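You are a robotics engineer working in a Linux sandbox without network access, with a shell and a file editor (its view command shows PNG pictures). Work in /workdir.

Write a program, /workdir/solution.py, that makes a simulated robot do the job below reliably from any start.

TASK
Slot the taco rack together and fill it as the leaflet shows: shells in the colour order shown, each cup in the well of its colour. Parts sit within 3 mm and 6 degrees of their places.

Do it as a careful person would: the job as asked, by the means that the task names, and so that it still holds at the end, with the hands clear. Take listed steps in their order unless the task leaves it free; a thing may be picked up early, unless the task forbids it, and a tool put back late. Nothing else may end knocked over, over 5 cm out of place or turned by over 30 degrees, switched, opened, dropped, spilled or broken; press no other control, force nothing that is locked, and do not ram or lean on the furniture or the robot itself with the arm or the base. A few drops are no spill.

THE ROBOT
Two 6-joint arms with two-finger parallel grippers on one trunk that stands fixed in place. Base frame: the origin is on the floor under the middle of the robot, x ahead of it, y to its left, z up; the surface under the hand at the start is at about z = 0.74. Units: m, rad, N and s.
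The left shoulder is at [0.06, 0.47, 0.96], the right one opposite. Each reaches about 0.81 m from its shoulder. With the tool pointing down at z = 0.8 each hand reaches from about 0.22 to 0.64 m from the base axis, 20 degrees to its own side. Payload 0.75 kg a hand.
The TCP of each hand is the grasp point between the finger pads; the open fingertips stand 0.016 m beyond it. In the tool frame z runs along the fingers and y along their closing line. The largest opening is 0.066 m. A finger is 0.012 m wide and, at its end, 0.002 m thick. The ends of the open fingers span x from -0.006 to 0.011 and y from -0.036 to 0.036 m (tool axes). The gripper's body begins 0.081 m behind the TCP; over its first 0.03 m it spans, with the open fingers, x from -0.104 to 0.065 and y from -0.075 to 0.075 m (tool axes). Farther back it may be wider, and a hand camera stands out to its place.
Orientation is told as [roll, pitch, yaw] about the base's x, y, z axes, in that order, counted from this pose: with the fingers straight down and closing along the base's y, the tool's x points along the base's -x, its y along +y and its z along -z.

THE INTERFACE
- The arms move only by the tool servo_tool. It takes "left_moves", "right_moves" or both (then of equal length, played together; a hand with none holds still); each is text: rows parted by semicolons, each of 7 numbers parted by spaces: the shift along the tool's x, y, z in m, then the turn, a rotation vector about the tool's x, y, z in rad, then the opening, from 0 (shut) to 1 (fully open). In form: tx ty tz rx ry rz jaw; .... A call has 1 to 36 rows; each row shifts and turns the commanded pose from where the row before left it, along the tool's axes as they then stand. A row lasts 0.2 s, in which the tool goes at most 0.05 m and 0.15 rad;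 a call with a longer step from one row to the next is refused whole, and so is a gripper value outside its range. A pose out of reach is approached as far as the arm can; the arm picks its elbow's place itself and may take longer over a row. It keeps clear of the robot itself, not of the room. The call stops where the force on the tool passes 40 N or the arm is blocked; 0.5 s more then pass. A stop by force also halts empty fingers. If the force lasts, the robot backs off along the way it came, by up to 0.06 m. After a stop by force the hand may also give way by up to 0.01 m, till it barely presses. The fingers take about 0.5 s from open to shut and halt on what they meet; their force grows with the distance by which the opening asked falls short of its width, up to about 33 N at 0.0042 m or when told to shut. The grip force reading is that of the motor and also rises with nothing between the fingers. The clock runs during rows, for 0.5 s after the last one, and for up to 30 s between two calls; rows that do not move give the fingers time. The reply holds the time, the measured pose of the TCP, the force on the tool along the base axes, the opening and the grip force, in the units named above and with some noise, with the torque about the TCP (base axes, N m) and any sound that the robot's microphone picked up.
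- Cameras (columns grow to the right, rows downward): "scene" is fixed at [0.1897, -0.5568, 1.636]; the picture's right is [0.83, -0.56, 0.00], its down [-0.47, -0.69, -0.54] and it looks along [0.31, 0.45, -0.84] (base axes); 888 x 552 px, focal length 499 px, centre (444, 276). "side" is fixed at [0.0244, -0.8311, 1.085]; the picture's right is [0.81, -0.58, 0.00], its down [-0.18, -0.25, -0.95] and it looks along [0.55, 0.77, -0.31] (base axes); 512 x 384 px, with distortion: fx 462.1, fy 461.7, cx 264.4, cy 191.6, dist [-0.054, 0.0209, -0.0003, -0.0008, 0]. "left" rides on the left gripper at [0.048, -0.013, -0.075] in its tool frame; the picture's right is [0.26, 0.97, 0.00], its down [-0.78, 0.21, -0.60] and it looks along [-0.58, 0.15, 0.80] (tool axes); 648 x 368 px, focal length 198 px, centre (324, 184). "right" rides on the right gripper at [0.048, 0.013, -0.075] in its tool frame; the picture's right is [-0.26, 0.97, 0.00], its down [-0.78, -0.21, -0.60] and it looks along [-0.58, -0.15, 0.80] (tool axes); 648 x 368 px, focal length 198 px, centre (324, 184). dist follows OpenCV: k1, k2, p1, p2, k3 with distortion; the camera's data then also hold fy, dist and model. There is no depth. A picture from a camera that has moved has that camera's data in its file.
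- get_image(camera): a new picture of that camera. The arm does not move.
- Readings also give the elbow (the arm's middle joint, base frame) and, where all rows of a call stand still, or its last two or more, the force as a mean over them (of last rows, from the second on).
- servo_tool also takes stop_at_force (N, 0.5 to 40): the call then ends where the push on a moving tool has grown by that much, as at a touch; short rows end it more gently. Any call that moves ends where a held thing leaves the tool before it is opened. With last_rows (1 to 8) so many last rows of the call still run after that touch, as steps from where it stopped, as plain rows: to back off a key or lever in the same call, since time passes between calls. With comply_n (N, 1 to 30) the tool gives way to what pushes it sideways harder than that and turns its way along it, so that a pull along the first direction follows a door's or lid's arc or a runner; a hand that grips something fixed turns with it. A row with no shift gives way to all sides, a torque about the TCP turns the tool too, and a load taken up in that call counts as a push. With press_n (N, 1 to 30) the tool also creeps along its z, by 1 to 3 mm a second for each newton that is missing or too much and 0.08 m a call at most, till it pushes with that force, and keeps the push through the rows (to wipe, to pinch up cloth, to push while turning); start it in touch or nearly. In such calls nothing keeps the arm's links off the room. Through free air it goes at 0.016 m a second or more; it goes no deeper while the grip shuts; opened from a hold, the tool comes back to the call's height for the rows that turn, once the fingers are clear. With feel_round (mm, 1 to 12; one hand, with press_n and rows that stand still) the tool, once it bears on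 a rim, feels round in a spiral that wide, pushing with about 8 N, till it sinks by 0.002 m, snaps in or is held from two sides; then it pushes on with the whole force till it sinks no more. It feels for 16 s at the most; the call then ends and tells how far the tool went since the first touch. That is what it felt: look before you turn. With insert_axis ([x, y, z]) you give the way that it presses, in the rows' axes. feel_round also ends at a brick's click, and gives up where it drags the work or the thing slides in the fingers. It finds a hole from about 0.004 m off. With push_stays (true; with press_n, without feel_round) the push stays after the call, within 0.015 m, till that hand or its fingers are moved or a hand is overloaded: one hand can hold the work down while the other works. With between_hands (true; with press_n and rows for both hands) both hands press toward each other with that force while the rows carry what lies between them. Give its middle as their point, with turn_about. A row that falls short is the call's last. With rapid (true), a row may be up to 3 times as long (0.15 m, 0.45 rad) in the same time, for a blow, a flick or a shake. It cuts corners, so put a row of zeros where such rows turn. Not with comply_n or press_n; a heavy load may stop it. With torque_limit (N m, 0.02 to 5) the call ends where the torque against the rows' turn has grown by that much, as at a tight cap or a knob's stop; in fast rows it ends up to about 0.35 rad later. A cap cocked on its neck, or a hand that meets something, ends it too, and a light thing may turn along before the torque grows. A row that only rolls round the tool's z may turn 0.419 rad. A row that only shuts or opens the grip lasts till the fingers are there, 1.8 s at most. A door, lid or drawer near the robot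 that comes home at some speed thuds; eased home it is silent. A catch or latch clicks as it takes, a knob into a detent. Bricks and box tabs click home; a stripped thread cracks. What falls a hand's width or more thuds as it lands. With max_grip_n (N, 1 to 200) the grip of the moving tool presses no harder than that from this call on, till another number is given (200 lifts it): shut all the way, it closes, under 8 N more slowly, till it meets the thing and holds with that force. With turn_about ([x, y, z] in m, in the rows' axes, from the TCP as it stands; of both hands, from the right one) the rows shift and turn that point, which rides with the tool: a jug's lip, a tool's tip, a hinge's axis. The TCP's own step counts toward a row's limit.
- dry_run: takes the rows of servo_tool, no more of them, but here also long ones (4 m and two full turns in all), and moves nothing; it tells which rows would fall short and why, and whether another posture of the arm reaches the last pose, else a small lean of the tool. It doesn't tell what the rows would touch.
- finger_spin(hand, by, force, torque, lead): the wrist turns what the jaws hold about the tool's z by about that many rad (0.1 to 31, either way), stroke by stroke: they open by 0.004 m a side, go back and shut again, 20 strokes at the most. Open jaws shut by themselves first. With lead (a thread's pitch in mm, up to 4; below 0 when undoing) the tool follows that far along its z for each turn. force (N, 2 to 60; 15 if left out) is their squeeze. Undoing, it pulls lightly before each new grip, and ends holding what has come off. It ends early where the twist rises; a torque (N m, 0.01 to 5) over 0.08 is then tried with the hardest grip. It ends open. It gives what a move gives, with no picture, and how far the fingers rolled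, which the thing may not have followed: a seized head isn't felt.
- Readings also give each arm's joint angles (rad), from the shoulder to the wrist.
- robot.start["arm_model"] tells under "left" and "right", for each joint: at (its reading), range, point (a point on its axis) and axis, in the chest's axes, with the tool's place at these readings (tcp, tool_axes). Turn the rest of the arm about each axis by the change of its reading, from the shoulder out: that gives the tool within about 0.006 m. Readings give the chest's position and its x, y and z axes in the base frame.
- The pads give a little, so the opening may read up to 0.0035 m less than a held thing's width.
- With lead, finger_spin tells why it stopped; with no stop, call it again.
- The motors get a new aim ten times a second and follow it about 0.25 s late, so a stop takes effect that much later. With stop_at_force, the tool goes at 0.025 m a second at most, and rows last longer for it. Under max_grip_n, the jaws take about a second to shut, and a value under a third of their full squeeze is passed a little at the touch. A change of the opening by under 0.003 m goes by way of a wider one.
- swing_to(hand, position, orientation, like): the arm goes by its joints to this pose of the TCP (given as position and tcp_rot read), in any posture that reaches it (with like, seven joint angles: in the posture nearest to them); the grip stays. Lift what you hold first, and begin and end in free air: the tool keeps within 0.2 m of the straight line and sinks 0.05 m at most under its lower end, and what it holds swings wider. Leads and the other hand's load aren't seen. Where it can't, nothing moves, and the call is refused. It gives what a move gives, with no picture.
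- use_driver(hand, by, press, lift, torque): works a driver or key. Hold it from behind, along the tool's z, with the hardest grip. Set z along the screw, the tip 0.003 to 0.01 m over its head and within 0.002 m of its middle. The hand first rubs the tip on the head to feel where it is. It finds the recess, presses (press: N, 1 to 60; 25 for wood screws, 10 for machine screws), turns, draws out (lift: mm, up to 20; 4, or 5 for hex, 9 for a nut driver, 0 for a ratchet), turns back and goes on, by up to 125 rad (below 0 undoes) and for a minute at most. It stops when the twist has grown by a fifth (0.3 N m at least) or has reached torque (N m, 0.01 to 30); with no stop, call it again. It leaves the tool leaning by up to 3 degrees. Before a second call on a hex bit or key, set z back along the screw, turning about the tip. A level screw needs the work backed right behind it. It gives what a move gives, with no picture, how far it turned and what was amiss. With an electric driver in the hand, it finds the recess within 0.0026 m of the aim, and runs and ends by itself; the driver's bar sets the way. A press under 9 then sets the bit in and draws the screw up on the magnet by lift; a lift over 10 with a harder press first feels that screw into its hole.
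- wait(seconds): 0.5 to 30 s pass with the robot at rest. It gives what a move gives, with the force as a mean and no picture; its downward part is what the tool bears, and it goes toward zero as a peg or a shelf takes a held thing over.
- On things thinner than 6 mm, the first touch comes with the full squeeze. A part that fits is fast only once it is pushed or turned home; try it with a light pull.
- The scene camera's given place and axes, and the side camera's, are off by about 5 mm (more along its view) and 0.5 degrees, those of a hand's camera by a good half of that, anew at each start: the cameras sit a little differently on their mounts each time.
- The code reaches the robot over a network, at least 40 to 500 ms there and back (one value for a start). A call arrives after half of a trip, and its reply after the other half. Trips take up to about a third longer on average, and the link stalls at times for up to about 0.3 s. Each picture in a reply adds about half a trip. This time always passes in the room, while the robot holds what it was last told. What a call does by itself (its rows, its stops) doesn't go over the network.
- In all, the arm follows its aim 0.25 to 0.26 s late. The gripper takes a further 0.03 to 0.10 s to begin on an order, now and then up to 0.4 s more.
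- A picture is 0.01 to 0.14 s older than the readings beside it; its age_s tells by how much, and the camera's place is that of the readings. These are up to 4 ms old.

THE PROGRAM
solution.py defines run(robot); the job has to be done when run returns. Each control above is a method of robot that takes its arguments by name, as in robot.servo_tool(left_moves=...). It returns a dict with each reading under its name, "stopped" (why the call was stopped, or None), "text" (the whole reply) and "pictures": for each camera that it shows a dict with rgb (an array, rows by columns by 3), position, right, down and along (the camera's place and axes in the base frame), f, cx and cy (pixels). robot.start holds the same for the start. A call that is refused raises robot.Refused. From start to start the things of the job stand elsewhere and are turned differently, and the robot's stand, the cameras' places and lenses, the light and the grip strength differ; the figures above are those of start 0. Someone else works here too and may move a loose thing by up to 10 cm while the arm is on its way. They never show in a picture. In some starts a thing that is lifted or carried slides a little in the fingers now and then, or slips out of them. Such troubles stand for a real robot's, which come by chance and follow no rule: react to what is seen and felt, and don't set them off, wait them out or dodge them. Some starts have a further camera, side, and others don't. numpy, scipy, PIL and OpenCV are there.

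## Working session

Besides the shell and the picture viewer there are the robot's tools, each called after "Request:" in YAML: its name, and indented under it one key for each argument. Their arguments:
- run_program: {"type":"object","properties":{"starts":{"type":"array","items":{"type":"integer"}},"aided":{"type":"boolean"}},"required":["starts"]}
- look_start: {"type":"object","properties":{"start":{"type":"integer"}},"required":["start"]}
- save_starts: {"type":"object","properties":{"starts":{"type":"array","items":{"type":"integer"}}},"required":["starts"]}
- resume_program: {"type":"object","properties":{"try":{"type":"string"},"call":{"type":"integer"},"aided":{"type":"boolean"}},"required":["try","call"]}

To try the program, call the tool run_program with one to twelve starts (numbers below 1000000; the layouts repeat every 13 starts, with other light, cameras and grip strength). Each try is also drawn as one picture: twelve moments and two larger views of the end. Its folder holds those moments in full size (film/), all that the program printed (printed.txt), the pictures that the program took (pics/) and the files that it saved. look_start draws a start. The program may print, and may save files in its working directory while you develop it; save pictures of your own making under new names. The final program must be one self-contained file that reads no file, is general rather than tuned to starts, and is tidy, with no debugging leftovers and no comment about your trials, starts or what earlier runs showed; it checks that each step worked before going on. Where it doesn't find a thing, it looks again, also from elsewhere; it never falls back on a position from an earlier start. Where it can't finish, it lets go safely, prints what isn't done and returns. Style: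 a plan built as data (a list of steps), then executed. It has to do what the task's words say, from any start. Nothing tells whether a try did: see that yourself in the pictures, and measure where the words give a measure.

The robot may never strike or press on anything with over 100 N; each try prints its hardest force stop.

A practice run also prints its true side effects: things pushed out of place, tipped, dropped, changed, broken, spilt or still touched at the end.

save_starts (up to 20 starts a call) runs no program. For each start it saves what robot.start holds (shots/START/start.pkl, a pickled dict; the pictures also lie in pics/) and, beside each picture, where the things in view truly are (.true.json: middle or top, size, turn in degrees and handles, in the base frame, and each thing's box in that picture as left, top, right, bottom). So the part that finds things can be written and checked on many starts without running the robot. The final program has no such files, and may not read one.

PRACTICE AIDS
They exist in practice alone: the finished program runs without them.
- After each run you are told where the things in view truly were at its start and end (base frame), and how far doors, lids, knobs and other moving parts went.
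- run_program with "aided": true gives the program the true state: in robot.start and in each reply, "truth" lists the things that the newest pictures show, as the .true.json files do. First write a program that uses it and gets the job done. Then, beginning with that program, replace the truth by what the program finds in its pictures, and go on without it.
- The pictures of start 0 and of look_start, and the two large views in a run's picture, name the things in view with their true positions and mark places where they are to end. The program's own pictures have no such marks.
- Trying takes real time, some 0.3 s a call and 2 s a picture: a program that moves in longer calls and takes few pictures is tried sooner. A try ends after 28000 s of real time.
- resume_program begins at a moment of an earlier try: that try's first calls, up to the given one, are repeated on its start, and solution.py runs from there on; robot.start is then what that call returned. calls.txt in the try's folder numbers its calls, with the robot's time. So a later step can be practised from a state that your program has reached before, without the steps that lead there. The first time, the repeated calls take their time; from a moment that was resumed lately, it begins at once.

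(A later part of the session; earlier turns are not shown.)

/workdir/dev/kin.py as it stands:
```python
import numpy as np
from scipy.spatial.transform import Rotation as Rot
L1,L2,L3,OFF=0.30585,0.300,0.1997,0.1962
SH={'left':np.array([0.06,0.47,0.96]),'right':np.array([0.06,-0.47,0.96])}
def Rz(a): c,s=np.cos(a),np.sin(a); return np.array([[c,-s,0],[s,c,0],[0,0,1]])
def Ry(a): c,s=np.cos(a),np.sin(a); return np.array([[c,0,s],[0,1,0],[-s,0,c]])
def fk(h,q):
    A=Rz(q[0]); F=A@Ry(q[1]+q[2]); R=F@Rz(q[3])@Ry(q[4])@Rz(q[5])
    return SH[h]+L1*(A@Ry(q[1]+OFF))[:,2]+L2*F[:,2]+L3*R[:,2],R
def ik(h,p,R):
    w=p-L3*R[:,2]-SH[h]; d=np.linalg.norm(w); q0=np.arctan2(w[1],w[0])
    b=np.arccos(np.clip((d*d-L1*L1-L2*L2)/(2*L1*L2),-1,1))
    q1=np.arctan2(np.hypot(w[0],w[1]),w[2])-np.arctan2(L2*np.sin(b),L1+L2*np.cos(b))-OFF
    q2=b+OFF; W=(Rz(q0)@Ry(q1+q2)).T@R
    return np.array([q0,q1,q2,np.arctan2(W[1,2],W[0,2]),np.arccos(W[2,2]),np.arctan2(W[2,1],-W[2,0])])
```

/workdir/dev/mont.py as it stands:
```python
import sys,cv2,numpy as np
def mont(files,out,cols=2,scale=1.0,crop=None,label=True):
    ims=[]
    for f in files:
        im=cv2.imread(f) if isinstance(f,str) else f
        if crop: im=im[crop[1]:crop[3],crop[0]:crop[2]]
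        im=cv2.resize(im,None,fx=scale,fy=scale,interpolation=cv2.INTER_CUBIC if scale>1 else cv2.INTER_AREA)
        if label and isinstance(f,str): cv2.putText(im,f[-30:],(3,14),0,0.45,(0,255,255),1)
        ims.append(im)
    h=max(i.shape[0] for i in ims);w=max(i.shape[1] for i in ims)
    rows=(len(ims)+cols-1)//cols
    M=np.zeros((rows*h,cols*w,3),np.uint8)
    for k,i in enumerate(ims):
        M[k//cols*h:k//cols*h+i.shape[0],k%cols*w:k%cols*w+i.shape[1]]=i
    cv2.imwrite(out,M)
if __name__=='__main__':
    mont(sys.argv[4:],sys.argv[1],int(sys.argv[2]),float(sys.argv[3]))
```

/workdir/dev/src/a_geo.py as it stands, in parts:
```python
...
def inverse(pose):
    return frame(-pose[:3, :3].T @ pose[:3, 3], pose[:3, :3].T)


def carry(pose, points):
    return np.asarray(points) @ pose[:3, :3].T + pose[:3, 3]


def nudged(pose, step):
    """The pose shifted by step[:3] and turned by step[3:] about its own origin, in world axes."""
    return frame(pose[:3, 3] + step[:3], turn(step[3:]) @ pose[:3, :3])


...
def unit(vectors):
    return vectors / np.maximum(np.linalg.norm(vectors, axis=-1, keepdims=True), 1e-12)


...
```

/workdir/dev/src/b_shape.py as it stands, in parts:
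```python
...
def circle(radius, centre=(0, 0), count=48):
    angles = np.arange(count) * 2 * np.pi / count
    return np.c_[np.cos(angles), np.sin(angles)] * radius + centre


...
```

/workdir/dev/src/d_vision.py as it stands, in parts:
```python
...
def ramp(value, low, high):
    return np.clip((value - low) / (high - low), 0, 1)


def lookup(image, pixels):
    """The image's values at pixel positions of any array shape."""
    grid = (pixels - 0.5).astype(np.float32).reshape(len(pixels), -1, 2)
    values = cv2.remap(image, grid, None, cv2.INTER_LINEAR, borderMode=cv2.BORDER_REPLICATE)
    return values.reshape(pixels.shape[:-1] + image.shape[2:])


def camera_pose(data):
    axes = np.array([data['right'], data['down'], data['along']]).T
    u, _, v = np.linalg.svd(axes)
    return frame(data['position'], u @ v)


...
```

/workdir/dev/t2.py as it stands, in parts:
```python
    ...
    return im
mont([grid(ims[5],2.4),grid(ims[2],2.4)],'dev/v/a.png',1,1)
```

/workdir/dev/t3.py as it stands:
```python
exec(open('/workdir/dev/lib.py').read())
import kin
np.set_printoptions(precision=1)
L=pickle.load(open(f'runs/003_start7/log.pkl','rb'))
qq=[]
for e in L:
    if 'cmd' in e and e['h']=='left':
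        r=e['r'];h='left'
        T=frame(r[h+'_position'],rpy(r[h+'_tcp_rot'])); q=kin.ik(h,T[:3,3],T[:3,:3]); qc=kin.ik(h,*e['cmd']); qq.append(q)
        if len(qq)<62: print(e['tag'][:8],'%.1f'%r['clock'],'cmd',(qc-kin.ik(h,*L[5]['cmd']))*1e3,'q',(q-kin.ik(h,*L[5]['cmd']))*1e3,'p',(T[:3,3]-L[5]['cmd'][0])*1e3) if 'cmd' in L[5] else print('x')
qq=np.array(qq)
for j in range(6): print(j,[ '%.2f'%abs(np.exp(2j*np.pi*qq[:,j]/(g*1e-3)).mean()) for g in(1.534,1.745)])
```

```bash
cd /workdir && sed -i 's/L\[5\]/L[4]/g' dev/t3.py && sed -i "s/'p',(T/'rd',(np.delete(np.array(r[h+'_joint angles']),2)*[-1,1,1,-1,1,-1]-q)*1e3,'p',(T/" dev/t3.py && python3 dev/t3.py
```

```text
a 2.5 cmd [   0.  -100.7 -131.9    0.   232.6    0. ] q [   1.7 -110.  -130.6   -5.5  233.    -2.9] rd [ 0.8  1.8 -1.2  0.5  2.4  1.3] p [-0.5 -0.1 83.6]
still 3.5 cmd [   0.  -100.7 -131.9    0.   232.6    0. ] q [   2.1 -109.6 -128.4   -5.5  230.4   -0.4] rd [ 0.4  1.4 -1.4  0.5  1.  -0.1] p [-0.5  0.1 82.8]
still 5.5 cmd [   0.  -100.7 -131.9    0.   232.6    0. ] q [   2.1 -107.8 -129.3   -5.4  232.4   -0.5] rd [ 0.3 -0.4  1.6  0.4 -1.  -0.1] p [-0.6  0.2 82.3]
b 7.3 cmd [0. 0. 0. 0. 0. 0.] q [ 1.2 -7.2 -6.3 -6.   6.1 -2. ] rd [-0.7  0.  -1.4  1.   0.4  1.4] p [ 1.1 -1.3  4.8]
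dx 8.7 cmd [ 1.2  2.5 -4.1  0.   1.6  1.2] q [ 1.9 -3.4 -5.8 -5.9  4.5  0.7] rd [-1.5 -0.8  0.   0.9 -0.1 -1.3] p [ 1.1 -0.9  3. ]
dx 9.7 cmd [ 2.4  4.9 -8.1  0.   3.2  2.4] q [ 1.6 -1.7 -2.2 -5.8  0.6  0.4] rd [-1.1  1.5 -3.6  0.8  3.9 -1. ] p [ 0.5 -0.7  1.3]
dx 10.7 cmd [  3.5   7.4 -12.2   0.    4.8   3.5] q [ 1.   1.2 -3.9 -5.7  2.2 -0.3] rd [-0.5  1.5 -1.9  0.7  2.2  1.7] p [ 0.4 -0.9  0.5]
dx 11.7 cmd [  4.7   9.9 -16.3   0.    6.4   4.7] q [ 0.7  3.3 -7.7 -4.1  2.4 -0.3] rd [-0.3  1.5 -2.1 -0.9  2.   3.7] p [ 1.4 -1.3  0.6]
dx 12.7 cmd [  5.9  12.4 -20.4   0.    8.    5.9] q [  1.5   5.3 -11.4  -5.8   2.8   1.3] rd [ 0.9  1.4 -1.4  0.8  1.6  2.1] p [ 2.3 -1.8  0.7]
dx 13.7 cmd [  7.   14.9 -24.5   0.    9.6   7. ] q [  3.5   7.5 -14.3  -5.8   3.5   3.3] rd [ 1.   0.2 -1.5  0.8  3.   2.2] p [ 3.3 -1.4  0.5]
dx 14.7 cmd [  5.9  12.4 -20.4   0.    8.    5.9] q [  3.5   8.  -15.4  -5.8   4.2   3.3] rd [ 0.9 -0.2 -0.3  0.8  2.3  2.1] p [ 3.5 -1.5  0.6]
dx 15.7 cmd [  4.7   9.9 -16.3   0.    6.4   4.7] q [  3.5   8.  -15.4  -5.8   4.2   3.3] rd [ 0.9 -0.2 -0.3  0.8  2.3  2.1] p [ 3.5 -1.5  0.6]
dx 16.6 cmd [  3.5   7.4 -12.2   0.    4.8   3.5] q [  3.4   7.9 -14.9  -5.8   3.7   3.2] rd [ 1.  -0.2 -0.9  0.8  2.7  2.2] p [ 3.4 -1.5  0.5]
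dx 17.6 cmd [ 2.4  4.9 -8.1  0.   3.2  2.4] q [  3.    8.6 -14.1  -5.7   5.    2.7] rd [-0.6 -0.8 -0.7  0.7  1.4  2.7] p [ 2.8 -1.3  0. ]
dx 18.6 cmd [ 1.2  2.5 -4.1  0.   1.6  1.2] q [ 2.2  8.4 -8.8 -5.4  5.6  2.8] rd [ 0.3 -0.6 -1.   0.4  0.8  0.7] p [ 1.  -0.6 -1.3]
dx 19.6 cmd [0. 0. 0. 0. 0. 0.] q [ 2.2  7.8 -6.8 -5.4  4.1  2.8] rd [ 0.2 -0.1 -1.   0.4  2.3  0.6] p [ 0.7 -0.4 -1.6]
dx 20.6 cmd [-1.2 -2.5  4.   0.  -1.6 -1.2] q [-1.   8.1 -3.7 -4.3  5.7 -0.8] rd [ 1.4 -0.3 -0.  -0.7  0.7  2.3] p [-1.1 -0.7 -2.5]
dx 21.6 cmd [-2.4 -4.9  8.1  0.  -3.1 -2.4] q [-1.   8.1 -0.7 -4.3  2.7 -0.9] rd [-0.5 -0.3 -0.1 -0.7 -0.3  2.3] p [-1.5 -0.5 -3.3]
dx 22.6 cmd [-3.6 -7.4 12.1  0.  -4.7 -3.6] q [-2.5  7.9  5.8 -6.6 -0.  -1.2] rd [-0.1 -0.1 -1.6  1.6  1.4 -0.3] p [-3.5 -0.5 -4.9]
dx 23.6 cmd [-4.8 -9.8 16.1  0.  -6.3 -4.8] q [-3.6  7.1 10.6 -4.9 -2.6 -3.1] rd [ 1.   0.6 -0.4 -0.1  2.1  1.5] p [-4.5 -0.1 -5.8]
dy 24.5 cmd [ -2.8 -11.3  18.5   0.   -7.2  -2.8] q [-2.8  7.1 11.9 -6.5 -2.4 -1.6] rd [ 0.3 -0.3 -0.7  1.5 -0.2  0. ] p [-4.9  0.2 -6.1]
dy 25.5 cmd [ -0.8 -12.7  20.9   0.   -8.1  -0.8] q [-3.6  6.2 15.6 -5.6 -3.2 -3.7] rd [ 1.   0.5 -0.4  0.6  0.6  2.2] p [-5.9  0.6 -6.7]
dy 26.5 cmd [  1.3 -14.2  23.2   0.   -9.    1.3] q [-1.2  5.  18.8 -5.5 -5.2 -1.4] rd [-0.4 -0.2 -0.6  0.5  0.6  0.8] p [-5.9  1.8 -7. ]
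dy 27.5 cmd [  3.3 -15.6  25.6   0.   -9.9   3.3] q [-1.1  4.4 19.3 -5.5 -5.1 -1.3] rd [-0.5  0.3 -1.1  0.5  0.6  0.7] p [-6.   1.9 -6.9]
dy 28.5 cmd [  5.3 -17.1  27.9   0.  -10.9   5.3] q [ 0.7  2.  19.1 -4.7 -3.2  0.1] rd [-0.2 -1.2  1.1 -0.3 -1.4  3.4] p [-5.6  2.7 -5.8]
dy 29.5 cmd [  7.3 -18.5  30.3   0.  -11.8   7.3] q [ 2.8  0.8 22.6 -4.7 -5.5  2.2] rd [ 1.7 -0.1 -0.3 -0.3  0.9  3.3] p [-5.7  3.8 -6.2]
dy 30.4 cmd [  5.3 -17.1  27.9   0.  -10.9   5.3] q [ 2.6  0.4 22.8 -4.7 -5.4  2. ] rd [ 1.8  0.3 -0.6 -0.3  0.8  3.4] p [-5.8  3.8 -6.1]
dy 31.4 cmd [  3.3 -15.6  25.6   0.   -9.9   3.3] q [ 2.5  0.  23.1 -4.7 -5.2  1.9] rd [-0.1 -0.2 -0.9 -0.3  0.7  3.5] p [-5.9  3.8 -6. ]
dy 32.4 cmd [  1.3 -14.2  23.2   0.   -9.    1.3] q [ 1.8  0.  22.7 -4.7 -4.9  1.2] rd [ 0.6 -0.3  1.5 -0.3  0.3  4.2] p [-6.   3.5 -5.9]
dy 33.4 cmd [ -0.8 -12.7  20.9   0.   -8.1  -0.8] q [-0.8 -1.2 23.6 -6.5 -5.8 -0.5] rd [-0.8  1.  -1.4  1.5  1.3  1.9] p [-6.7  2.3 -5.6]
dy 34.4 cmd [ -2.8 -11.3  18.5   0.   -7.2  -2.8] q [-1.6 -0.9 22.4 -6.5 -4.9 -1.3] rd [ 0.   0.7 -0.2  1.5  0.3  0.7] p [-6.7  1.9 -5.4]
dy 35.4 cmd [-4.8 -9.8 16.1  0.  -6.3 -4.8] q [-2.9 -1.8 21.8 -4.9 -5.  -2.4] rd [ 0.3  1.6  0.4 -0.1  0.4  1.8] p [-6.6  1.5 -4.9]
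dy 36.4 cmd [-6.8 -8.3 13.7  0.  -5.3 -6.8] q [-7.5 -2.  19.  -5.1 -4.8 -5.9] rd [ 0.9  1.8 -0.8  0.1  0.3  0.4] p [-6.8 -0.7 -4.1]
dy 37.4 cmd [-8.8 -6.9 11.3  0.  -4.4 -8.8] q [-7.7 -1.7 15.8 -5.3 -6.2 -7. ] rd [-0.9  1.5 -0.6  0.3  1.6  1.5] p [-5.7 -1.5 -3.4]
dy 38.4 cmd [-10.8  -5.4   8.8   0.   -3.4 -10.8] q [-11.1  -1.3  11.7  -5.3  -2.5 -10.5] rd [-0.4  1.1 -0.5  0.3 -2.1  1.9] p [-5.9 -3.1 -2.5]
dy 39.4 cmd [-12.8  -3.9   6.4   0.   -2.5 -12.8] q [-11.8  -1.2  11.3  -5.4  -2.1 -11.2] rd [ 0.3  1.  -0.   0.4 -2.5  2.6] p [-6.  -3.4 -2.4]
dz 40.4 cmd [-12.8  -5.5   5.2   0.    0.3 -12.8] q [-11.6  -1.2  10.1  -5.3  -0.9 -11. ] rd [0.  1.  0.1 0.3 0.3 0.4] p [-5.8 -3.4 -2.1]
dz 41.4 cmd [-12.8  -7.1   4.    0.    3.1 -12.8] q [-11.6  -1.7   7.4  -5.3   2.3 -11. ] rd [ 0.1 -0.6 -1.1  0.3  0.2  0.5] p [-5.5 -3.6 -1.2]
dz 42.4 cmd [-12.8  -8.7   2.7   0.    5.9 -12.8] q [-11.6  -2.2   7.   -5.3   3.1 -11. ] rd [ 0.1 -0.1 -0.8  0.3  1.3  0.5] p [-5.5 -3.6 -0.9]
dz 43.4 cmd [-12.8 -10.2   1.5   0.    8.7 -12.8] q [-11.4  -1.7   5.5  -6.    7.7 -11.5] rd [-0.1 -0.5  0.7  1.   0.7  0.9] p [-5.9 -3.4 -0.7]
dz 44.4 cmd [-12.8 -11.8   0.3   0.   11.5 -12.8] q [-12.1  -2.8   6.5  -5.2   8.4 -12.5] rd [ 0.5  0.5 -0.3  0.2  1.   2. ] p [-6.3 -3.3 -0.5]
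dz 45.3 cmd [-12.8 -13.3  -1.    0.   14.4 -12.8] q [-12.1  -2.7   5.6  -5.2   9.3 -12.6] rd [ 0.6  0.5 -1.4  0.2  0.2  2.1] p [-6.2 -3.4 -0.3]
dz 46.3 cmd [-12.8 -11.8   0.3   0.   11.5 -12.8] q [-12.2  -2.6   4.7  -5.2  10.1 -12.7] rd [ 0.7  0.4 -0.5  0.2 -0.6  2.1] p [-6.1 -3.5 -0.1]
dz 47.4 cmd [-12.8 -10.2   1.5   0.    8.7 -12.8] q [-12.4  -2.6   4.4  -5.2  10.4 -12.9] rd [ 0.9  0.4 -0.2  0.2 -1.   2.3] p [-6.1 -3.6  0. ]
dz 48.4 cmd [-12.8  -8.7   2.7   0.    5.9 -12.8] q [-12.1  -3.2   4.9  -6.    9.8 -12.2] rd [ 0.5  0.9 -0.7  1.  -0.4  1.6] p [-6.1 -3.6  0.1]
dz 49.4 cmd [-12.8  -7.1   4.    0.    3.1 -12.8] q [-12.3  -3.6   5.5  -5.3   6.  -12.7] rd [ 0.8  1.3 -1.3  0.3  2.4  2.2] p [-5.6 -3.9  0.1]
dz 50.4 cmd [-12.8  -5.5   5.2   0.    0.3 -12.8] q [-12.   -3.1   4.   -5.3   7.1 -10.4] rd [ 0.4  0.9  0.2  0.3 -0.6 -0.2] p [-5.3 -3.9  0.3]
dz 51.4 cmd [-12.8  -3.9   6.4   0.   -2.5 -12.8] q [-12.1  -4.    5.4  -5.4   3.7 -10.5] rd [ 0.5  1.7 -1.2  0.4  0.7 -0.1] p [-5.1 -4.1  0.3]
dz 52.4 cmd [-12.8  -2.3   7.6   0.   -5.3 -12.8] q [-13.1  -3.    4.8  -4.   -1.1 -12.1] rd [ 1.5  0.7 -0.6 -1.   2.5  1.6] p [-4.3 -4.8  0. ]
dz 53.3 cmd [-12.8  -0.7   8.8   0.   -8.1 -12.8] q [-12.4  -2.7   4.8  -5.8  -4.1 -10.6] rd [ 0.8  0.5 -0.6  0.8  1.5  0. ] p [-3.8 -5.1 -0.1]
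dz 54.3 cmd [-12.8   0.9   9.9   0.  -10.9 -12.8] q [-12.3  -1.4   4.3  -5.8  -4.8 -10.5] rd [ 0.8 -0.8 -0.   0.8  0.2 -0. ] p [-3.6 -5.2 -0.5]
dz 55.3 cmd [-12.8   2.6  11.1   0.  -13.7 -12.8] q [-12.1  -2.    5.6  -5.9  -8.4 -10.2] rd [ 0.6 -0.2  0.6  0.9  0.8 -0.3] p [-3.3 -5.3 -0.6]
shut 57.1 cmd [0. 0. 0. 0. 0. 0.] q [-2.5 -1.7  6.2 -6.5 -4.3 -1.3] rd [-0.1 -0.6  0.   1.5 -0.3 -0.3] p [-2.1 -1.3 -0.9]
c 61.1 cmd [ -144.9   166.   -208.7     0.     42.7 -1714.9] q [ -142.    155.5  -198.9    -7.9    42.8 -1704.5] rd [-0.5  1.3 -0.8 -1.1  0.6  0.9] p [ -1.7 -78.7 -17.6]
c 67.7 cmd [ 174.7  -61.2  178.9    0.  -117.8 1744.7] q [ 168.5  -43.1  172.3  -13.2 -108.7 1744.2] rd [-0.1  0.9 -2.1  1.2  1.1 -0.8] p [ -2.9  76.2 -25.5]
d 71.6 cmd [ -346.2   605.  -1196.7     0.    591.6  -246.2] q [ -344.8   602.5 -1191.7    -1.4   596.2  -240.9] rd [ 0.2  1.3 -3.1 -0.6  2.2  0.3] p [  -0.6 -228.4   30. ]
d 73.0 cmd [ -196.4   870.4 -1495.6     0.    625.1   -96.4] q [ -326.1   742.7 -1437.3    -1.8   708.   -233.5] rd [  0.6  14.1 -27.5  -0.2  13.5   0.9] p [  12.7 -227.4   20.6]
d 76.0 cmd [-493.9  339.9 -489.5    0.   149.6 -393.9] q [-706.2  133.  -279.4    1.9  167.5 -606.9] rd [-0.3 -1.2  1.6  0.1 -1.1  1.3] p [-215.9 -231.5   15.3]
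away 80.0 cmd [ 282.8 -627.4  341.5    0.   285.9  482.8] q [  109.7 -1034.    478.4    -9.3   559.    302.2] rd [-1.2 -0.3 -1.2  0.3  0.5 -0.7] p [-220.1  149.8  180. ]
0 ['0.24', '0.11']
1 ['0.18', '0.13']
2 ['0.10', '0.16']
3 ['0.15', '0.17']
4 ['0.15', '0.16']
5 ['0.18', '0.14']
```

```bash
cd /workdir && cat > dev/t4.py <<'E'
exec(open('/workdir/dev/lib.py').read())
from scipy.optimize import least_squares
def nominal(h):
    s=1 if h=='left' else -1
    return camera_pose(dict(position=(0.0482,-0.0126*s,-0.0745),right=(0.2560*s,0.9667,0),down=(-0.7757,0.2053*s,-0.5968),along=(-0.5769,0.1528*s,0.8024)))
pics=[]
for s in range(33):
    d=pickle.load(open(f'shots/{s}/start.pkl','rb'))
    for h in('left','right'): pics.append(((s,h),d['pictures'][h],d[h+'_width']))
for s in(7,20,19,5):
    L=pickle.load(open(f'runs/005_start{s}/log.pkl','rb')); n={'left':0,'right':0}
    for i,e in enumerate(L):
        h=e.get('cam')
        if h in n:
            w=L[i-1]['r'][h+'_width']
            if e['tag']=='view':
                n[h]+=1
                if n[h]>2: continue
            if w>0.015: pics.append(((s,h),e['r']['pictures'][h],w))
pickle.dump(pics,open('dev/fingerpics.pkl','wb'))
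# initial triangulation from the left camera of start 7
M=nominal('left')
def ray(u,v): return M[:3,:3]@np.array([(u-324)/198.4,(v-184)/198.4,1])
def tri(obs):
    A=np.zeros((3,3));b=np.zeros(3)
    for (u,v),side,w in obs:
        r=unit(ray(u,v)*[1,side,1]); o=M[:3,3]*[1,side,1]-[0,w/2,0]; P=np.eye(3)-np.outer(r,r); A+=P;b+=P@o
    return np.linalg.solve(A,b)*1e3
k=2.4
def px(x,y): return (x/k,(y%883)/k)
print('tipfront',tri([(px(621,299),-1,.066),(px(940,378),1,.066),(px(738,1211),-1,.02),(px(838,1236),1,.02)]))
print('tipback',tri([(px(620,343),-1,.066),(px(921,415),1,.066),(px(823,1275),1,.02)]))
print('winapex',tri([(px(582,371),-1,.066),(px(960,454),1,.066),(px(846,1312),1,.02)]))
print('winback',tri([(px(347,781),-1,.066),(px(1059,840),1,.066),(px(886,1708),1,.02),(px(589,1668),-1,.02)]))
print('humpbase',tri([(px(84,593),-1,.066),(px(1367,758),1,.066),(px(1109,1603),1,.02),(px(564,1535),-1,.02)]))
print('humpbase outer',tri([(px(1331,1634),1,.02),(px(183,1490),-1,.02)]))
print('valley',tri([(px(395,387),-1,.066),(px(1170,545),1,.066),(px(985,1391),1,.02),(px(668,1324),-1,.02)]))
E
python3 dev/t4.py
```

```text
tipfront [ 9.21  0.37 14.62]
tipback [ 0.53 -0.27 13.09]
winapex [ 3.69  1.53 -4.44]
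winback [-14.44   6.6  -56.63]
humpbase [ 20.41   7.7  -59.99]
humpbase outer [ 21.59  25.12 -60.67]
valley [ 20.76   5.66 -39.97]
```

```bash
cd /workdir && cat > dev/t4.py <<'E'
exec(open('/workdir/dev/lib.py').read())
from scipy.optimize import least_squares
def nominal(h):
    s=1 if h=='left' else -1
    return camera_pose(dict(position=(0.0482,-0.0126*s,-0.0745),right=(0.2560*s,0.9667,0),down=(-0.7757,0.2053*s,-0.5968),along=(-0.5769,0.1528*s,0.8024)))
M=nominal('left')
def ray(u,v): return M[:3,:3]@np.array([(u-324)/198.4,(v-184)/198.4,1])
k=2.4
def px(x,y): return (x/k,(y%883)/k)
def line(obs):
    A=[]
    for a,b,side,w in obs:
        n=unit(np.cross(ray(*px(*a)),ray(*px(*b)))*[1,side,1]); o=M[:3,3]*[1,side,1]-[0,w/2,0]; A.append(np.r_[n,n@o*1e3])
    return np.array(A)
def at(A,axis,val):
    r=[i for i in range(3) if i!=axis]; p=np.zeros(3); p[axis]=val
    p[r]=np.linalg.lstsq(A[:,r],A[:,3]-A[:,axis]*val,rcond=None)[0]; return p,A[:,:3]@p-A[:,3]
A=line([((618,346),(405,762),-1,.066),((921,416),(1006,815),1,.066),((823,1278),(857,1705),1,.02),((700,1370),(590,1715),-1,.02)])
print('back',at(A,2,12),at(A,2,-55))
A=line([((612,298),(195,330),-1,.066),((944,379),(1272,553),1,.066),((734,1210),(485,1269),-1,.02),((842,1236),(1115,1402),1,.02)])
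print('front',at(A,2,12),at(A,2,-35))
A=line([((5,288),(175,329),-1,.066),((1290,559),(1400,573),1,.066),((385,1245),(640,1310),-1,.02),((1125,1405),(1220,1416),1,.02)])
print('hump',at(A,1,8),at(A,1,24))
A=line([((180,563),(245,645),-1,.066),((1152,799),(1305,722),1,.066),((992,1627),(1066,1567),1,.02)])
print('winbase',at(A,0,-5),at(A,0,15))
A=line([((220,506),(380,504),-1,.066),((1142,626),(1285,668),1,.066),((957,1480),(1055,1519),1,.02)])
print('wintop',at(A,2,-42),at(A,2,-52))
E
python3 dev/t4.py
```

```text
back (array([ 1.78, -1.04, 12.  ]), array([-0.17, -0.34,  0.41,  0.26])) (array([-21.95,   5.51, -55.  ]), array([ 0.81, -0.11,  0.87, -0.05]))
front (array([ 9.88,  2.19, 12.  ]), array([ 0.05, -0.06,  0.02,  0.13])) (array([ 19.86,  22.1 , -35.  ]), array([ 0.37, -0.05, -0.04,  0.37]))
hump (array([ 24.99,   8.  , -44.25]), array([-0.12,  0.09,  0.1 , -0.08])) (array([ 21.89,  24.  , -39.16]), array([-0.33, -0.03,  0.18,  0.18]))
winbase (array([ -5.  ,   5.67, -57.57]), array([ 0.29,  0.03, -0.32])) (array([ 15.  ,   6.93, -56.93]), array([ 0.1 ,  0.01, -0.11]))
wintop (array([ 10.84,  -0.18, -42.  ]), array([-0.3 , -0.04,  0.33])) (array([ 20.31,   0.66, -52.  ]), array([-0.19, -0.02,  0.21]))
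```

```bash
cd /workdir && cat > dev/t5.py <<'E'
exec(open('/workdir/dev/lib.py').read())
from scipy.optimize import least_squares
def nominal(h):
    s=1 if h=='left' else -1
    return camera_pose(dict(position=(0.0482,-0.0126*s,-0.0745),right=(0.2560*s,0.9667,0),down=(-0.7757,0.2053*s,-0.5968),along=(-0.5769,0.1528*s,0.8024)))
pics=pickle.load(open('dev/fingerpics.pkl','rb'))
S=np.array([[(1.2,-0.7,10),(-20,5,-50)],[(10.3,3,10),(17.5,17,-24)],[(25,9,-44),(24,20,-42)],[(8.4,0,14.5),(1.5,0,13.6)],[(4,6,-57.4),(14,6.9,-57)]],float)
OUT=np.array([(-1,0,0),(1,0.3,0.3),(1,0,1),(0,0,1),(0,0,1)],float)
NP=[30,24,10,5,8]
keys=sorted(set(p[0] for p in pics)); U=np.zeros((len(keys),6)); W=np.zeros(len(pics))
idx=np.concatenate([[i]*n for i,n in enumerate(NP)]); tt=np.concatenate([(np.arange(n)+.5)/n for n in NP])
def cam(h,u): return nudged(nominal(h),u*1e-3)
def proj(C,p): l=carry(inverse(C),p*1e-3); return np.array([324,184])+198.4*l[...,:2]/l[...,2:]
def geom(S,w):
    a=S[idx,0];b=S[idx,1];p=a+(b-a)*tt[:,None]; out=[]
    P=np.vstack([(p+[0,w/2,0])*[1,s,1] for s in(1,-1)]);D=np.vstack([unit(b-a)*[1,s,1] for s in(1,-1)]);O=np.vstack([OUT[idx]*[1,s,1] for s in(1,-1)])
    return P,D,O
def castp(C,S,w):
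    P,D,O=geom(S,w); p=proj(C,P); n=unit(proj(C,P+D*.1)-p)[:,::-1]*[1,-1]
    return p,n*np.sign((n*(proj(C,P+O*.1)-p)).sum(1,keepdims=True))
G=[cv2.GaussianBlur(p[1]['rgb'].astype(np.float32).mean(2),(0,0),0.5) for p in pics]
LG=[cv2.GaussianBlur(np.log(g+15),(0,0),2) for g in G]
rng=np.random.default_rng(0)
for k,key in enumerate(keys):
    js=[j for j,p in enumerate(pics) if p[0]==key][:2]; m=np.zeros(3); sd=3.5
    for it in range(5):
        c=m+rng.standard_normal((150,3))*sd; sc=np.zeros(150)
        for j in js:
            C=cam(key[1],np.r_[m,0,0,0]); p,n=castp(C,S,pics[j][2]*1e3); P=geom(S,pics[j][2]*1e3)[0]
            pp=proj(C,P[None]-(c-m)[:,None]); r=max(2,8-2*it)
            sc+=np.clip(lookup(LG[j],pp+n*r)-lookup(LG[j],pp-n*r),-.3,.8).mean(1)
        m=c[np.argsort(-sc)[:6]].mean(0); sd*=0.55
    U[k,:3]=m
print(U[:,:3].mean(0),U[:,:3].std(0))
def measure(j,reach):
    key,_,w=pics[j]; p,n=castp(cam(key[1],U[keys.index(key)]),S,w*1e3+W[j])
    o=np.arange(-reach-1,reach+1.1,.25); v=lookup(G[j],p[:,None]+n[:,None]*o[:,None]); g=v[:,4:]-v[:,:-4]; oo=o[2:-2]
    b=np.clip(g.argmax(1),2,len(oo)-3); r=np.arange(len(p)); y0,y1,y2=g[r,b-2],g[r,b],g[r,b+2]
    e=oo[b]+np.clip(.25*(y0-y2)/np.minimum(y0-2*y1+y2,-1e-6),-.5,.5)
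    ok=(y1>8)&(p>3).all(1)&(p<[645,365]).all(1)
    return p+n*e[:,None],ok
for reach in(5,4,3,2,2,2):
    obs=[measure(j,reach) for j in range(len(pics))]
    for it in range(2):
        N=S.size+U.size+len(W); H=np.zeros((N,N)); g=np.zeros(N); allr=[]
        for j,(key,_,w) in enumerate(pics):
            k=keys.index(key); ids=np.r_[np.arange(S.size),S.size+6*k+np.arange(6),S.size+U.size+j]
            def res(x):
                p,n=castp(cam(key[1],x[S.size:S.size+6]),x[:S.size].reshape(S.shape),w*1e3+x[-1]); return ((p-obs[j][0])*n).sum(1)
            x=np.r_[S.ravel(),U[k],W[j]]; r=res(x); J=np.array([(res(x+1e-3*e)-r)/1e-3 for e in np.eye(len(x))]).T
            wt=obs[j][1]/(1+(r/(reach/4))**2)**2/0.5**2
            H[np.ix_(ids,ids)]+=(J.T*wt)@J; g[ids]-=J.T@(wt*r); allr.append(np.where(obs[j][1],r,np.nan))
        pr=np.r_[np.zeros(S.size),np.tile([1/2.**2]*3+[1/4.**2]*3,len(keys)),np.full(len(W),1/.3**2)]
        x=np.r_[S.ravel(),U.ravel(),W]; H+=np.diag(pr); g-=pr*x
        for i in range(len(S)):
            d=unit(S[i,1]-S[i,0])
            for e in(0,1): H[6*i+3*e:6*i+3*e+3,6*i+3*e:6*i+3*e+3]+=1e4*np.outer(d,d)+np.eye(3)*.05
        x=x+np.linalg.solve(H,g); S=x[:S.size].reshape(S.shape); U=x[S.size:S.size+U.size].reshape(U.shape); W=x[S.size+U.size:]
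    allr=np.array(allr); print(reach,'mad',[round(float(np.nanmedian(abs(allr[:,np.tile(idx,2)==i]))),2) for i in range(len(S))],U.std(0),U.mean(0),W.std(),W.mean())
print(S.round(2).tolist()); print(U[0::2].mean(0),U[1::2].mean(0))
Cv=np.sqrt(np.diag(np.linalg.inv(H))); print(Cv[:30],Cv[30:36],Cv[30+60:30+66])
pickle.dump((S,dict(zip(keys,U))),open('dev/mounts.pkl','wb'))
ims=[]
for j in(0,3,9,20,67,68):
    key,P,w=pics[j]; im=cv2.resize(P['rgb'][...,::-1],None,fx=1.4,fy=1.4)
    for q in castp(cam(key[1],U[keys.index(key)]),S,w*1e3)[0]: cv2.circle(im,tuple(int(v) for v in q*1.4),1,(0,0,255),-1)
    ims.append(im)
mont(ims,'dev/v/a.png',2,1)
E
time python3 dev/t5.py
```

```text
[ 0.88  0.65 -0.3 ] [2.15 1.83 2.83]
5 mad [0.37, 0.26, 1.34, 0.42, 0.32] [2.14 1.61 2.96 3.37 5.13 4.33] [0.   0.57 0.   1.06 0.   1.32] 1.0171053738265088 -3.034009386728436e-06
4 mad [0.2, 0.18, 0.9, 0.21, 0.18] [2.15 1.6  2.99 3.57 4.75 5.21] [0.   0.34 0.   0.27 0.   0.09] 1.0694999501572637 -3.5347568261533734e-06
3 mad [0.18, 0.17, 0.63, 0.18, 0.15] [2.19 1.61 3.03 3.4  4.63 5.14] [-0.    0.24  0.   -0.03  0.   -0.53] 1.0122250550639385 -1.0553319595922716e-05
2 mad [0.16, 0.16, 0.51, 0.17, 0.14] [2.27 1.63 3.08 2.86 4.48 4.47] [-0.    0.19  0.   -0.06 -0.   -0.98] 0.8796299775225305 -1.0269714178413661e-06
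2 mad [0.16, 0.16, 0.49, 0.16, 0.13] [2.31 1.64 3.11 2.72 4.27 4.37] [ 0.    0.18 -0.   -0.04 -0.   -1.21] 0.764587963496398 2.094430147279637e-06
2 mad [0.15, 0.16, 0.45, 0.16, 0.12] [2.33 1.69 3.13 2.68 4.24 4.35] [ 0.    0.21 -0.    0.06 -0.   -1.34] 0.5925867969435709 8.906766970066937e-06
[[[-1.87, 0.11, 11.16], [-23.3, 6.04, -48.74]], [[9.51, 3.99, 10.26], [16.44, 18.57, -23.56]], [[24.51, 8.73, -44.61], [24.6, 20.12, -43.41]], [[8.36, -0.08, 14.43], [1.38, -0.25, 14.05]], [[3.84, 7.14, -56.6], [13.9, 7.46, -56.46]]]
[-0.14  0.55  0.12 -1.1   1.08 -2.48] [ 0.14 -0.13 -0.12  1.22 -1.08 -0.19]
[0.28 0.08 0.1  0.27 0.08 0.1  0.25 0.18 0.08 0.25 0.17 0.08 0.29 0.03 0.3  0.29 0.03 0.3  0.02 0.08 0.34 0.02 0.08 0.34 0.01 0.1  0.25 0.01 0.09 0.25] [0.33 0.21 0.4  1.95 2.35 1.73] [0.25 0.08 0.25 0.72 0.71 0.52]
real	0m19.841s
user	0m18.659s
sys	0m0.446s
```

View /workdir/dev/v/a.png

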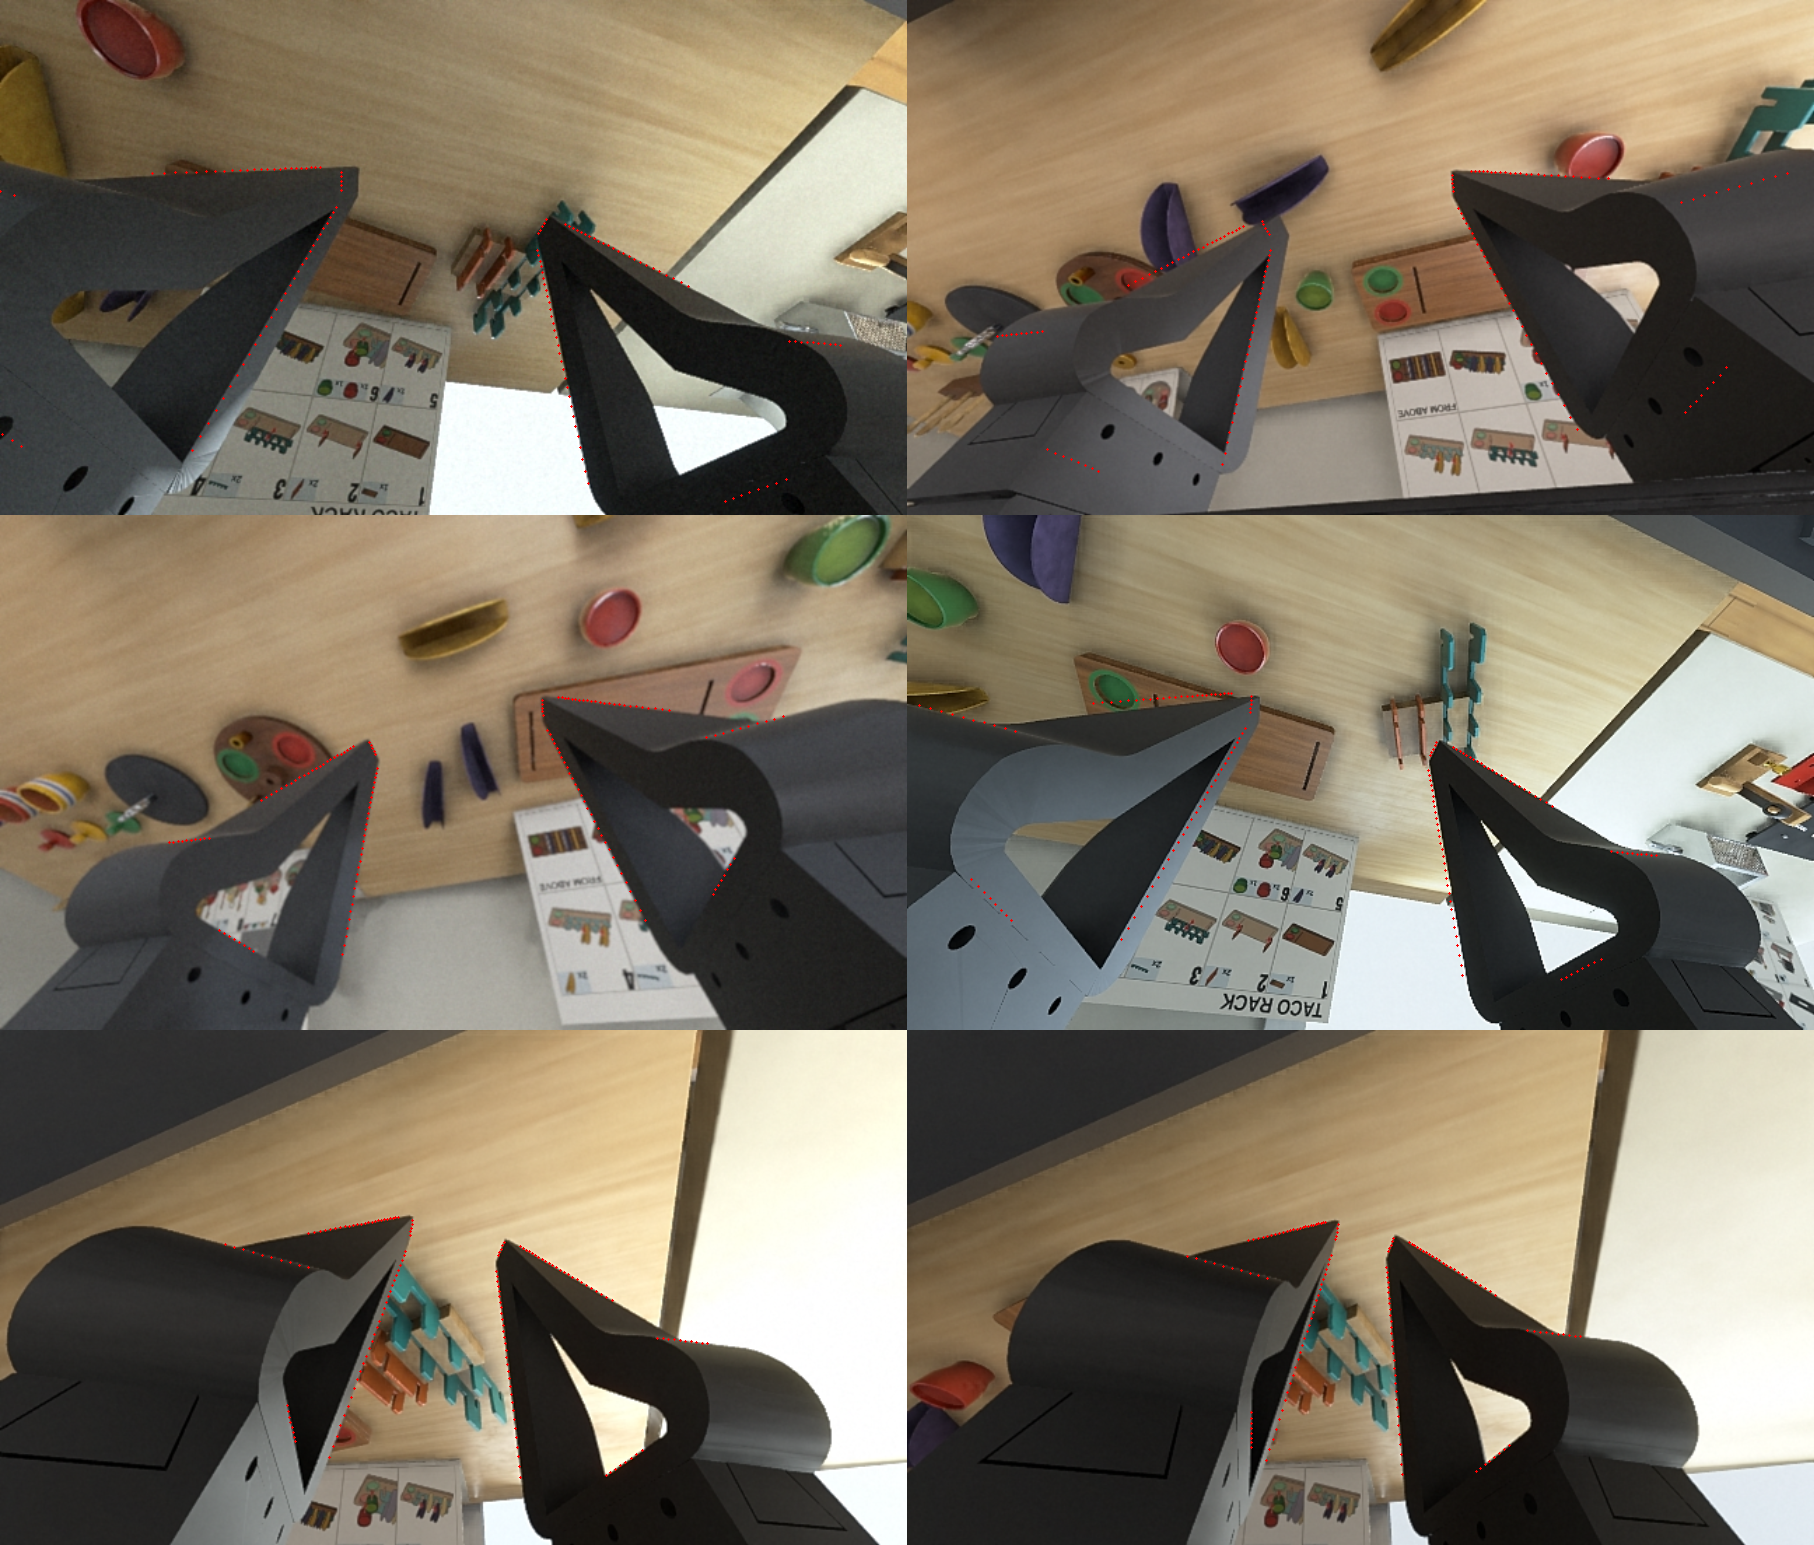

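```bash
cd /workdir && python3 - <<'E'
s=open('dev/t5.py').read()
s=s.replace("S=np.array([[(1.2,-0.7,10),(-20,5,-50)],[(10.3,3,10),(17.5,17,-24)],[(25,9,-44),(24,20,-42)],[(8.4,0,14.5),(1.5,0,13.6)],[(4,6,-57.4),(14,6.9,-57)]],float)",
"S=np.array([[[-1.87, 0.11, 11.16], [-23.3, 6.04, -48.74]], [[9.51, 3.99, 10.26], [16.44, 18.57, -23.56]], [[24.51, 8.73, -44.61], [24.6, 20.12, -43.41]], [[7.5, -0.08, 14.43], [0, -0.25, 14.05]], [[6, 7.14, -56.6], [13.9, 7.46, -56.46]]])")
a=s.index("LG=");b=s.index("print(U[:,:3].mean(0)")
s=s[:a]+'''rng=np.random.default_rng(0)
def fm(P):
    r=P['rgb'].astype(np.float32); c=(r[...,0]-r[...,2])/(r.sum(2)+30); v=r.mean(2)
    return ramp(abs(c),0.09,0.04)*ramp(v,150,100)
FM=[fm(p[1]).astype(np.float32) for p in pics]
for k,key in enumerate(keys):
    js=[j for j,p in enumerate(pics) if p[0]==key][:2]; m=np.zeros(3); L=np.eye(3)*3.5
    for it,r in enumerate((8,6,4,3,2)):
        c=m+rng.standard_normal((1500 if it==0 else 500,3))@L.T; sc=np.zeros(len(c))
        for j in js:
            C=cam(key[1],np.r_[m,0,0,0]); p,n=castp(C,S,pics[j][2]*1e3); P=geom(S,pics[j][2]*1e3)[0]
            pp=proj(C,P[None]-(c-m)[:,None]); B=cv2.GaussianBlur(FM[j],(0,0),r*.6)
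            sc+=(lookup(B,pp-n*r)-lookup(B,pp+n*r)).mean(1)
        b=c[np.argsort(-sc)[:20]]; m=b[:8].mean(0); L=np.linalg.cholesky(np.cov(b.T)+.1*L@L.T)
    U[k,:3]=m
'''+s[b:]
s=s.replace("pickle.dump((S","sup=np.nanmean(abs(allr)<.7,1); print(np.sort(sup)[:14]*100,np.median(sup))\npickle.dump((S").replace("for j in(0,3,9,20,67,68):","for j in np.argsort(sup)[[0,1,2,5,10,20]]:").replace("(5,4,3,2,2,2)","(4,3,3,2,2,2,2)")
open('dev/t5.py','w').write(s)
E
time python3 dev/t5.py
```

```text
[ 0.94 -0.6  -0.56] [2.39 1.55 2.96]
4 mad [0.16, 0.19, 1.07, 0.14, 0.15] [2.34 1.56 3.07 3.12 2.76 2.39] [-0.   -0.68 -0.   -0.1  -0.   -0.79] 0.1801677141349137 -1.152393747935694e-05
3 mad [0.14, 0.14, 0.54, 0.14, 0.12] [2.33 1.54 3.11 3.12 2.96 2.58] [ 0.   -0.68 -0.   -0.16 -0.   -0.71] 0.1763917815960403 -1.4636126415474224e-06
3 mad [0.15, 0.14, 0.49, 0.13, 0.12] [2.34 1.54 3.12 3.15 3.03 2.59] [ 0.   -0.69 -0.   -0.17  0.   -0.71] 0.16914319247631007 -1.4255576001348768e-06
2 mad [0.14, 0.14, 0.42, 0.13, 0.11] [2.34 1.53 3.11 2.95 2.9  2.47] [ 0.   -0.67  0.   -0.13  0.   -0.55] 0.16180780387903113 -3.376896584432173e-07
2 mad [0.14, 0.14, 0.42, 0.13, 0.11] [2.34 1.52 3.11 2.98 2.86 2.47] [ 0.   -0.67  0.   -0.15  0.   -0.52] 0.16006569397398923 -4.685598808517765e-07
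2 mad [0.14, 0.14, 0.42, 0.13, 0.11] [2.34 1.52 3.11 2.98 2.86 2.49] [ 0.   -0.67  0.   -0.19  0.   -0.53] 0.16284368378656222 -6.62618431518003e-07
2 mad [0.14, 0.14, 0.42, 0.13, 0.11] [2.34 1.52 3.11 2.99 2.81 2.49] [ 0.   -0.67 -0.   -0.2   0.   -0.53] 0.16418001526150522 -6.082186372546384e-07
[[[-3.01, 0.26, 11.58], [-24.58, 6.23, -48.26]], [[9.03, 4.56, 10.41], [15.9, 19.15, -23.42]], [[24.12, 8.71, -44.31], [23.95, 20.05, -42.66]], [[7.43, 0.01, 15.73], [-0.07, -0.2, 15.32]], [[5.98, 7.36, -55.81], [13.88, 7.56, -55.74]]]
[ 0.33 -0.79 -0.45 -1.61  0.17 -1.15] [-0.33 -0.56  0.45  1.2  -0.17  0.1 ]
[0.28 0.08 0.1  0.27 0.08 0.1  0.25 0.18 0.08 0.25 0.17 0.08 0.28 0.04 0.27 0.28 0.04 0.27 0.02 0.08 0.33 0.02 0.08 0.33 0.01 0.09 0.25 0.01 0.09 0.25] [0.26 0.18 0.25 1.42 1.39 1.21] [0.25 0.08 0.25 0.71 0.7  0.5 ]
[27.92 29.22 33.77 44.16 61.04 62.99 63.64 64.94 66.23 66.88 67.53 68.18 68.18 68.18] 0.7857142857142857
real	0m25.304s
user	0m23.787s
sys	0m1.117s
```

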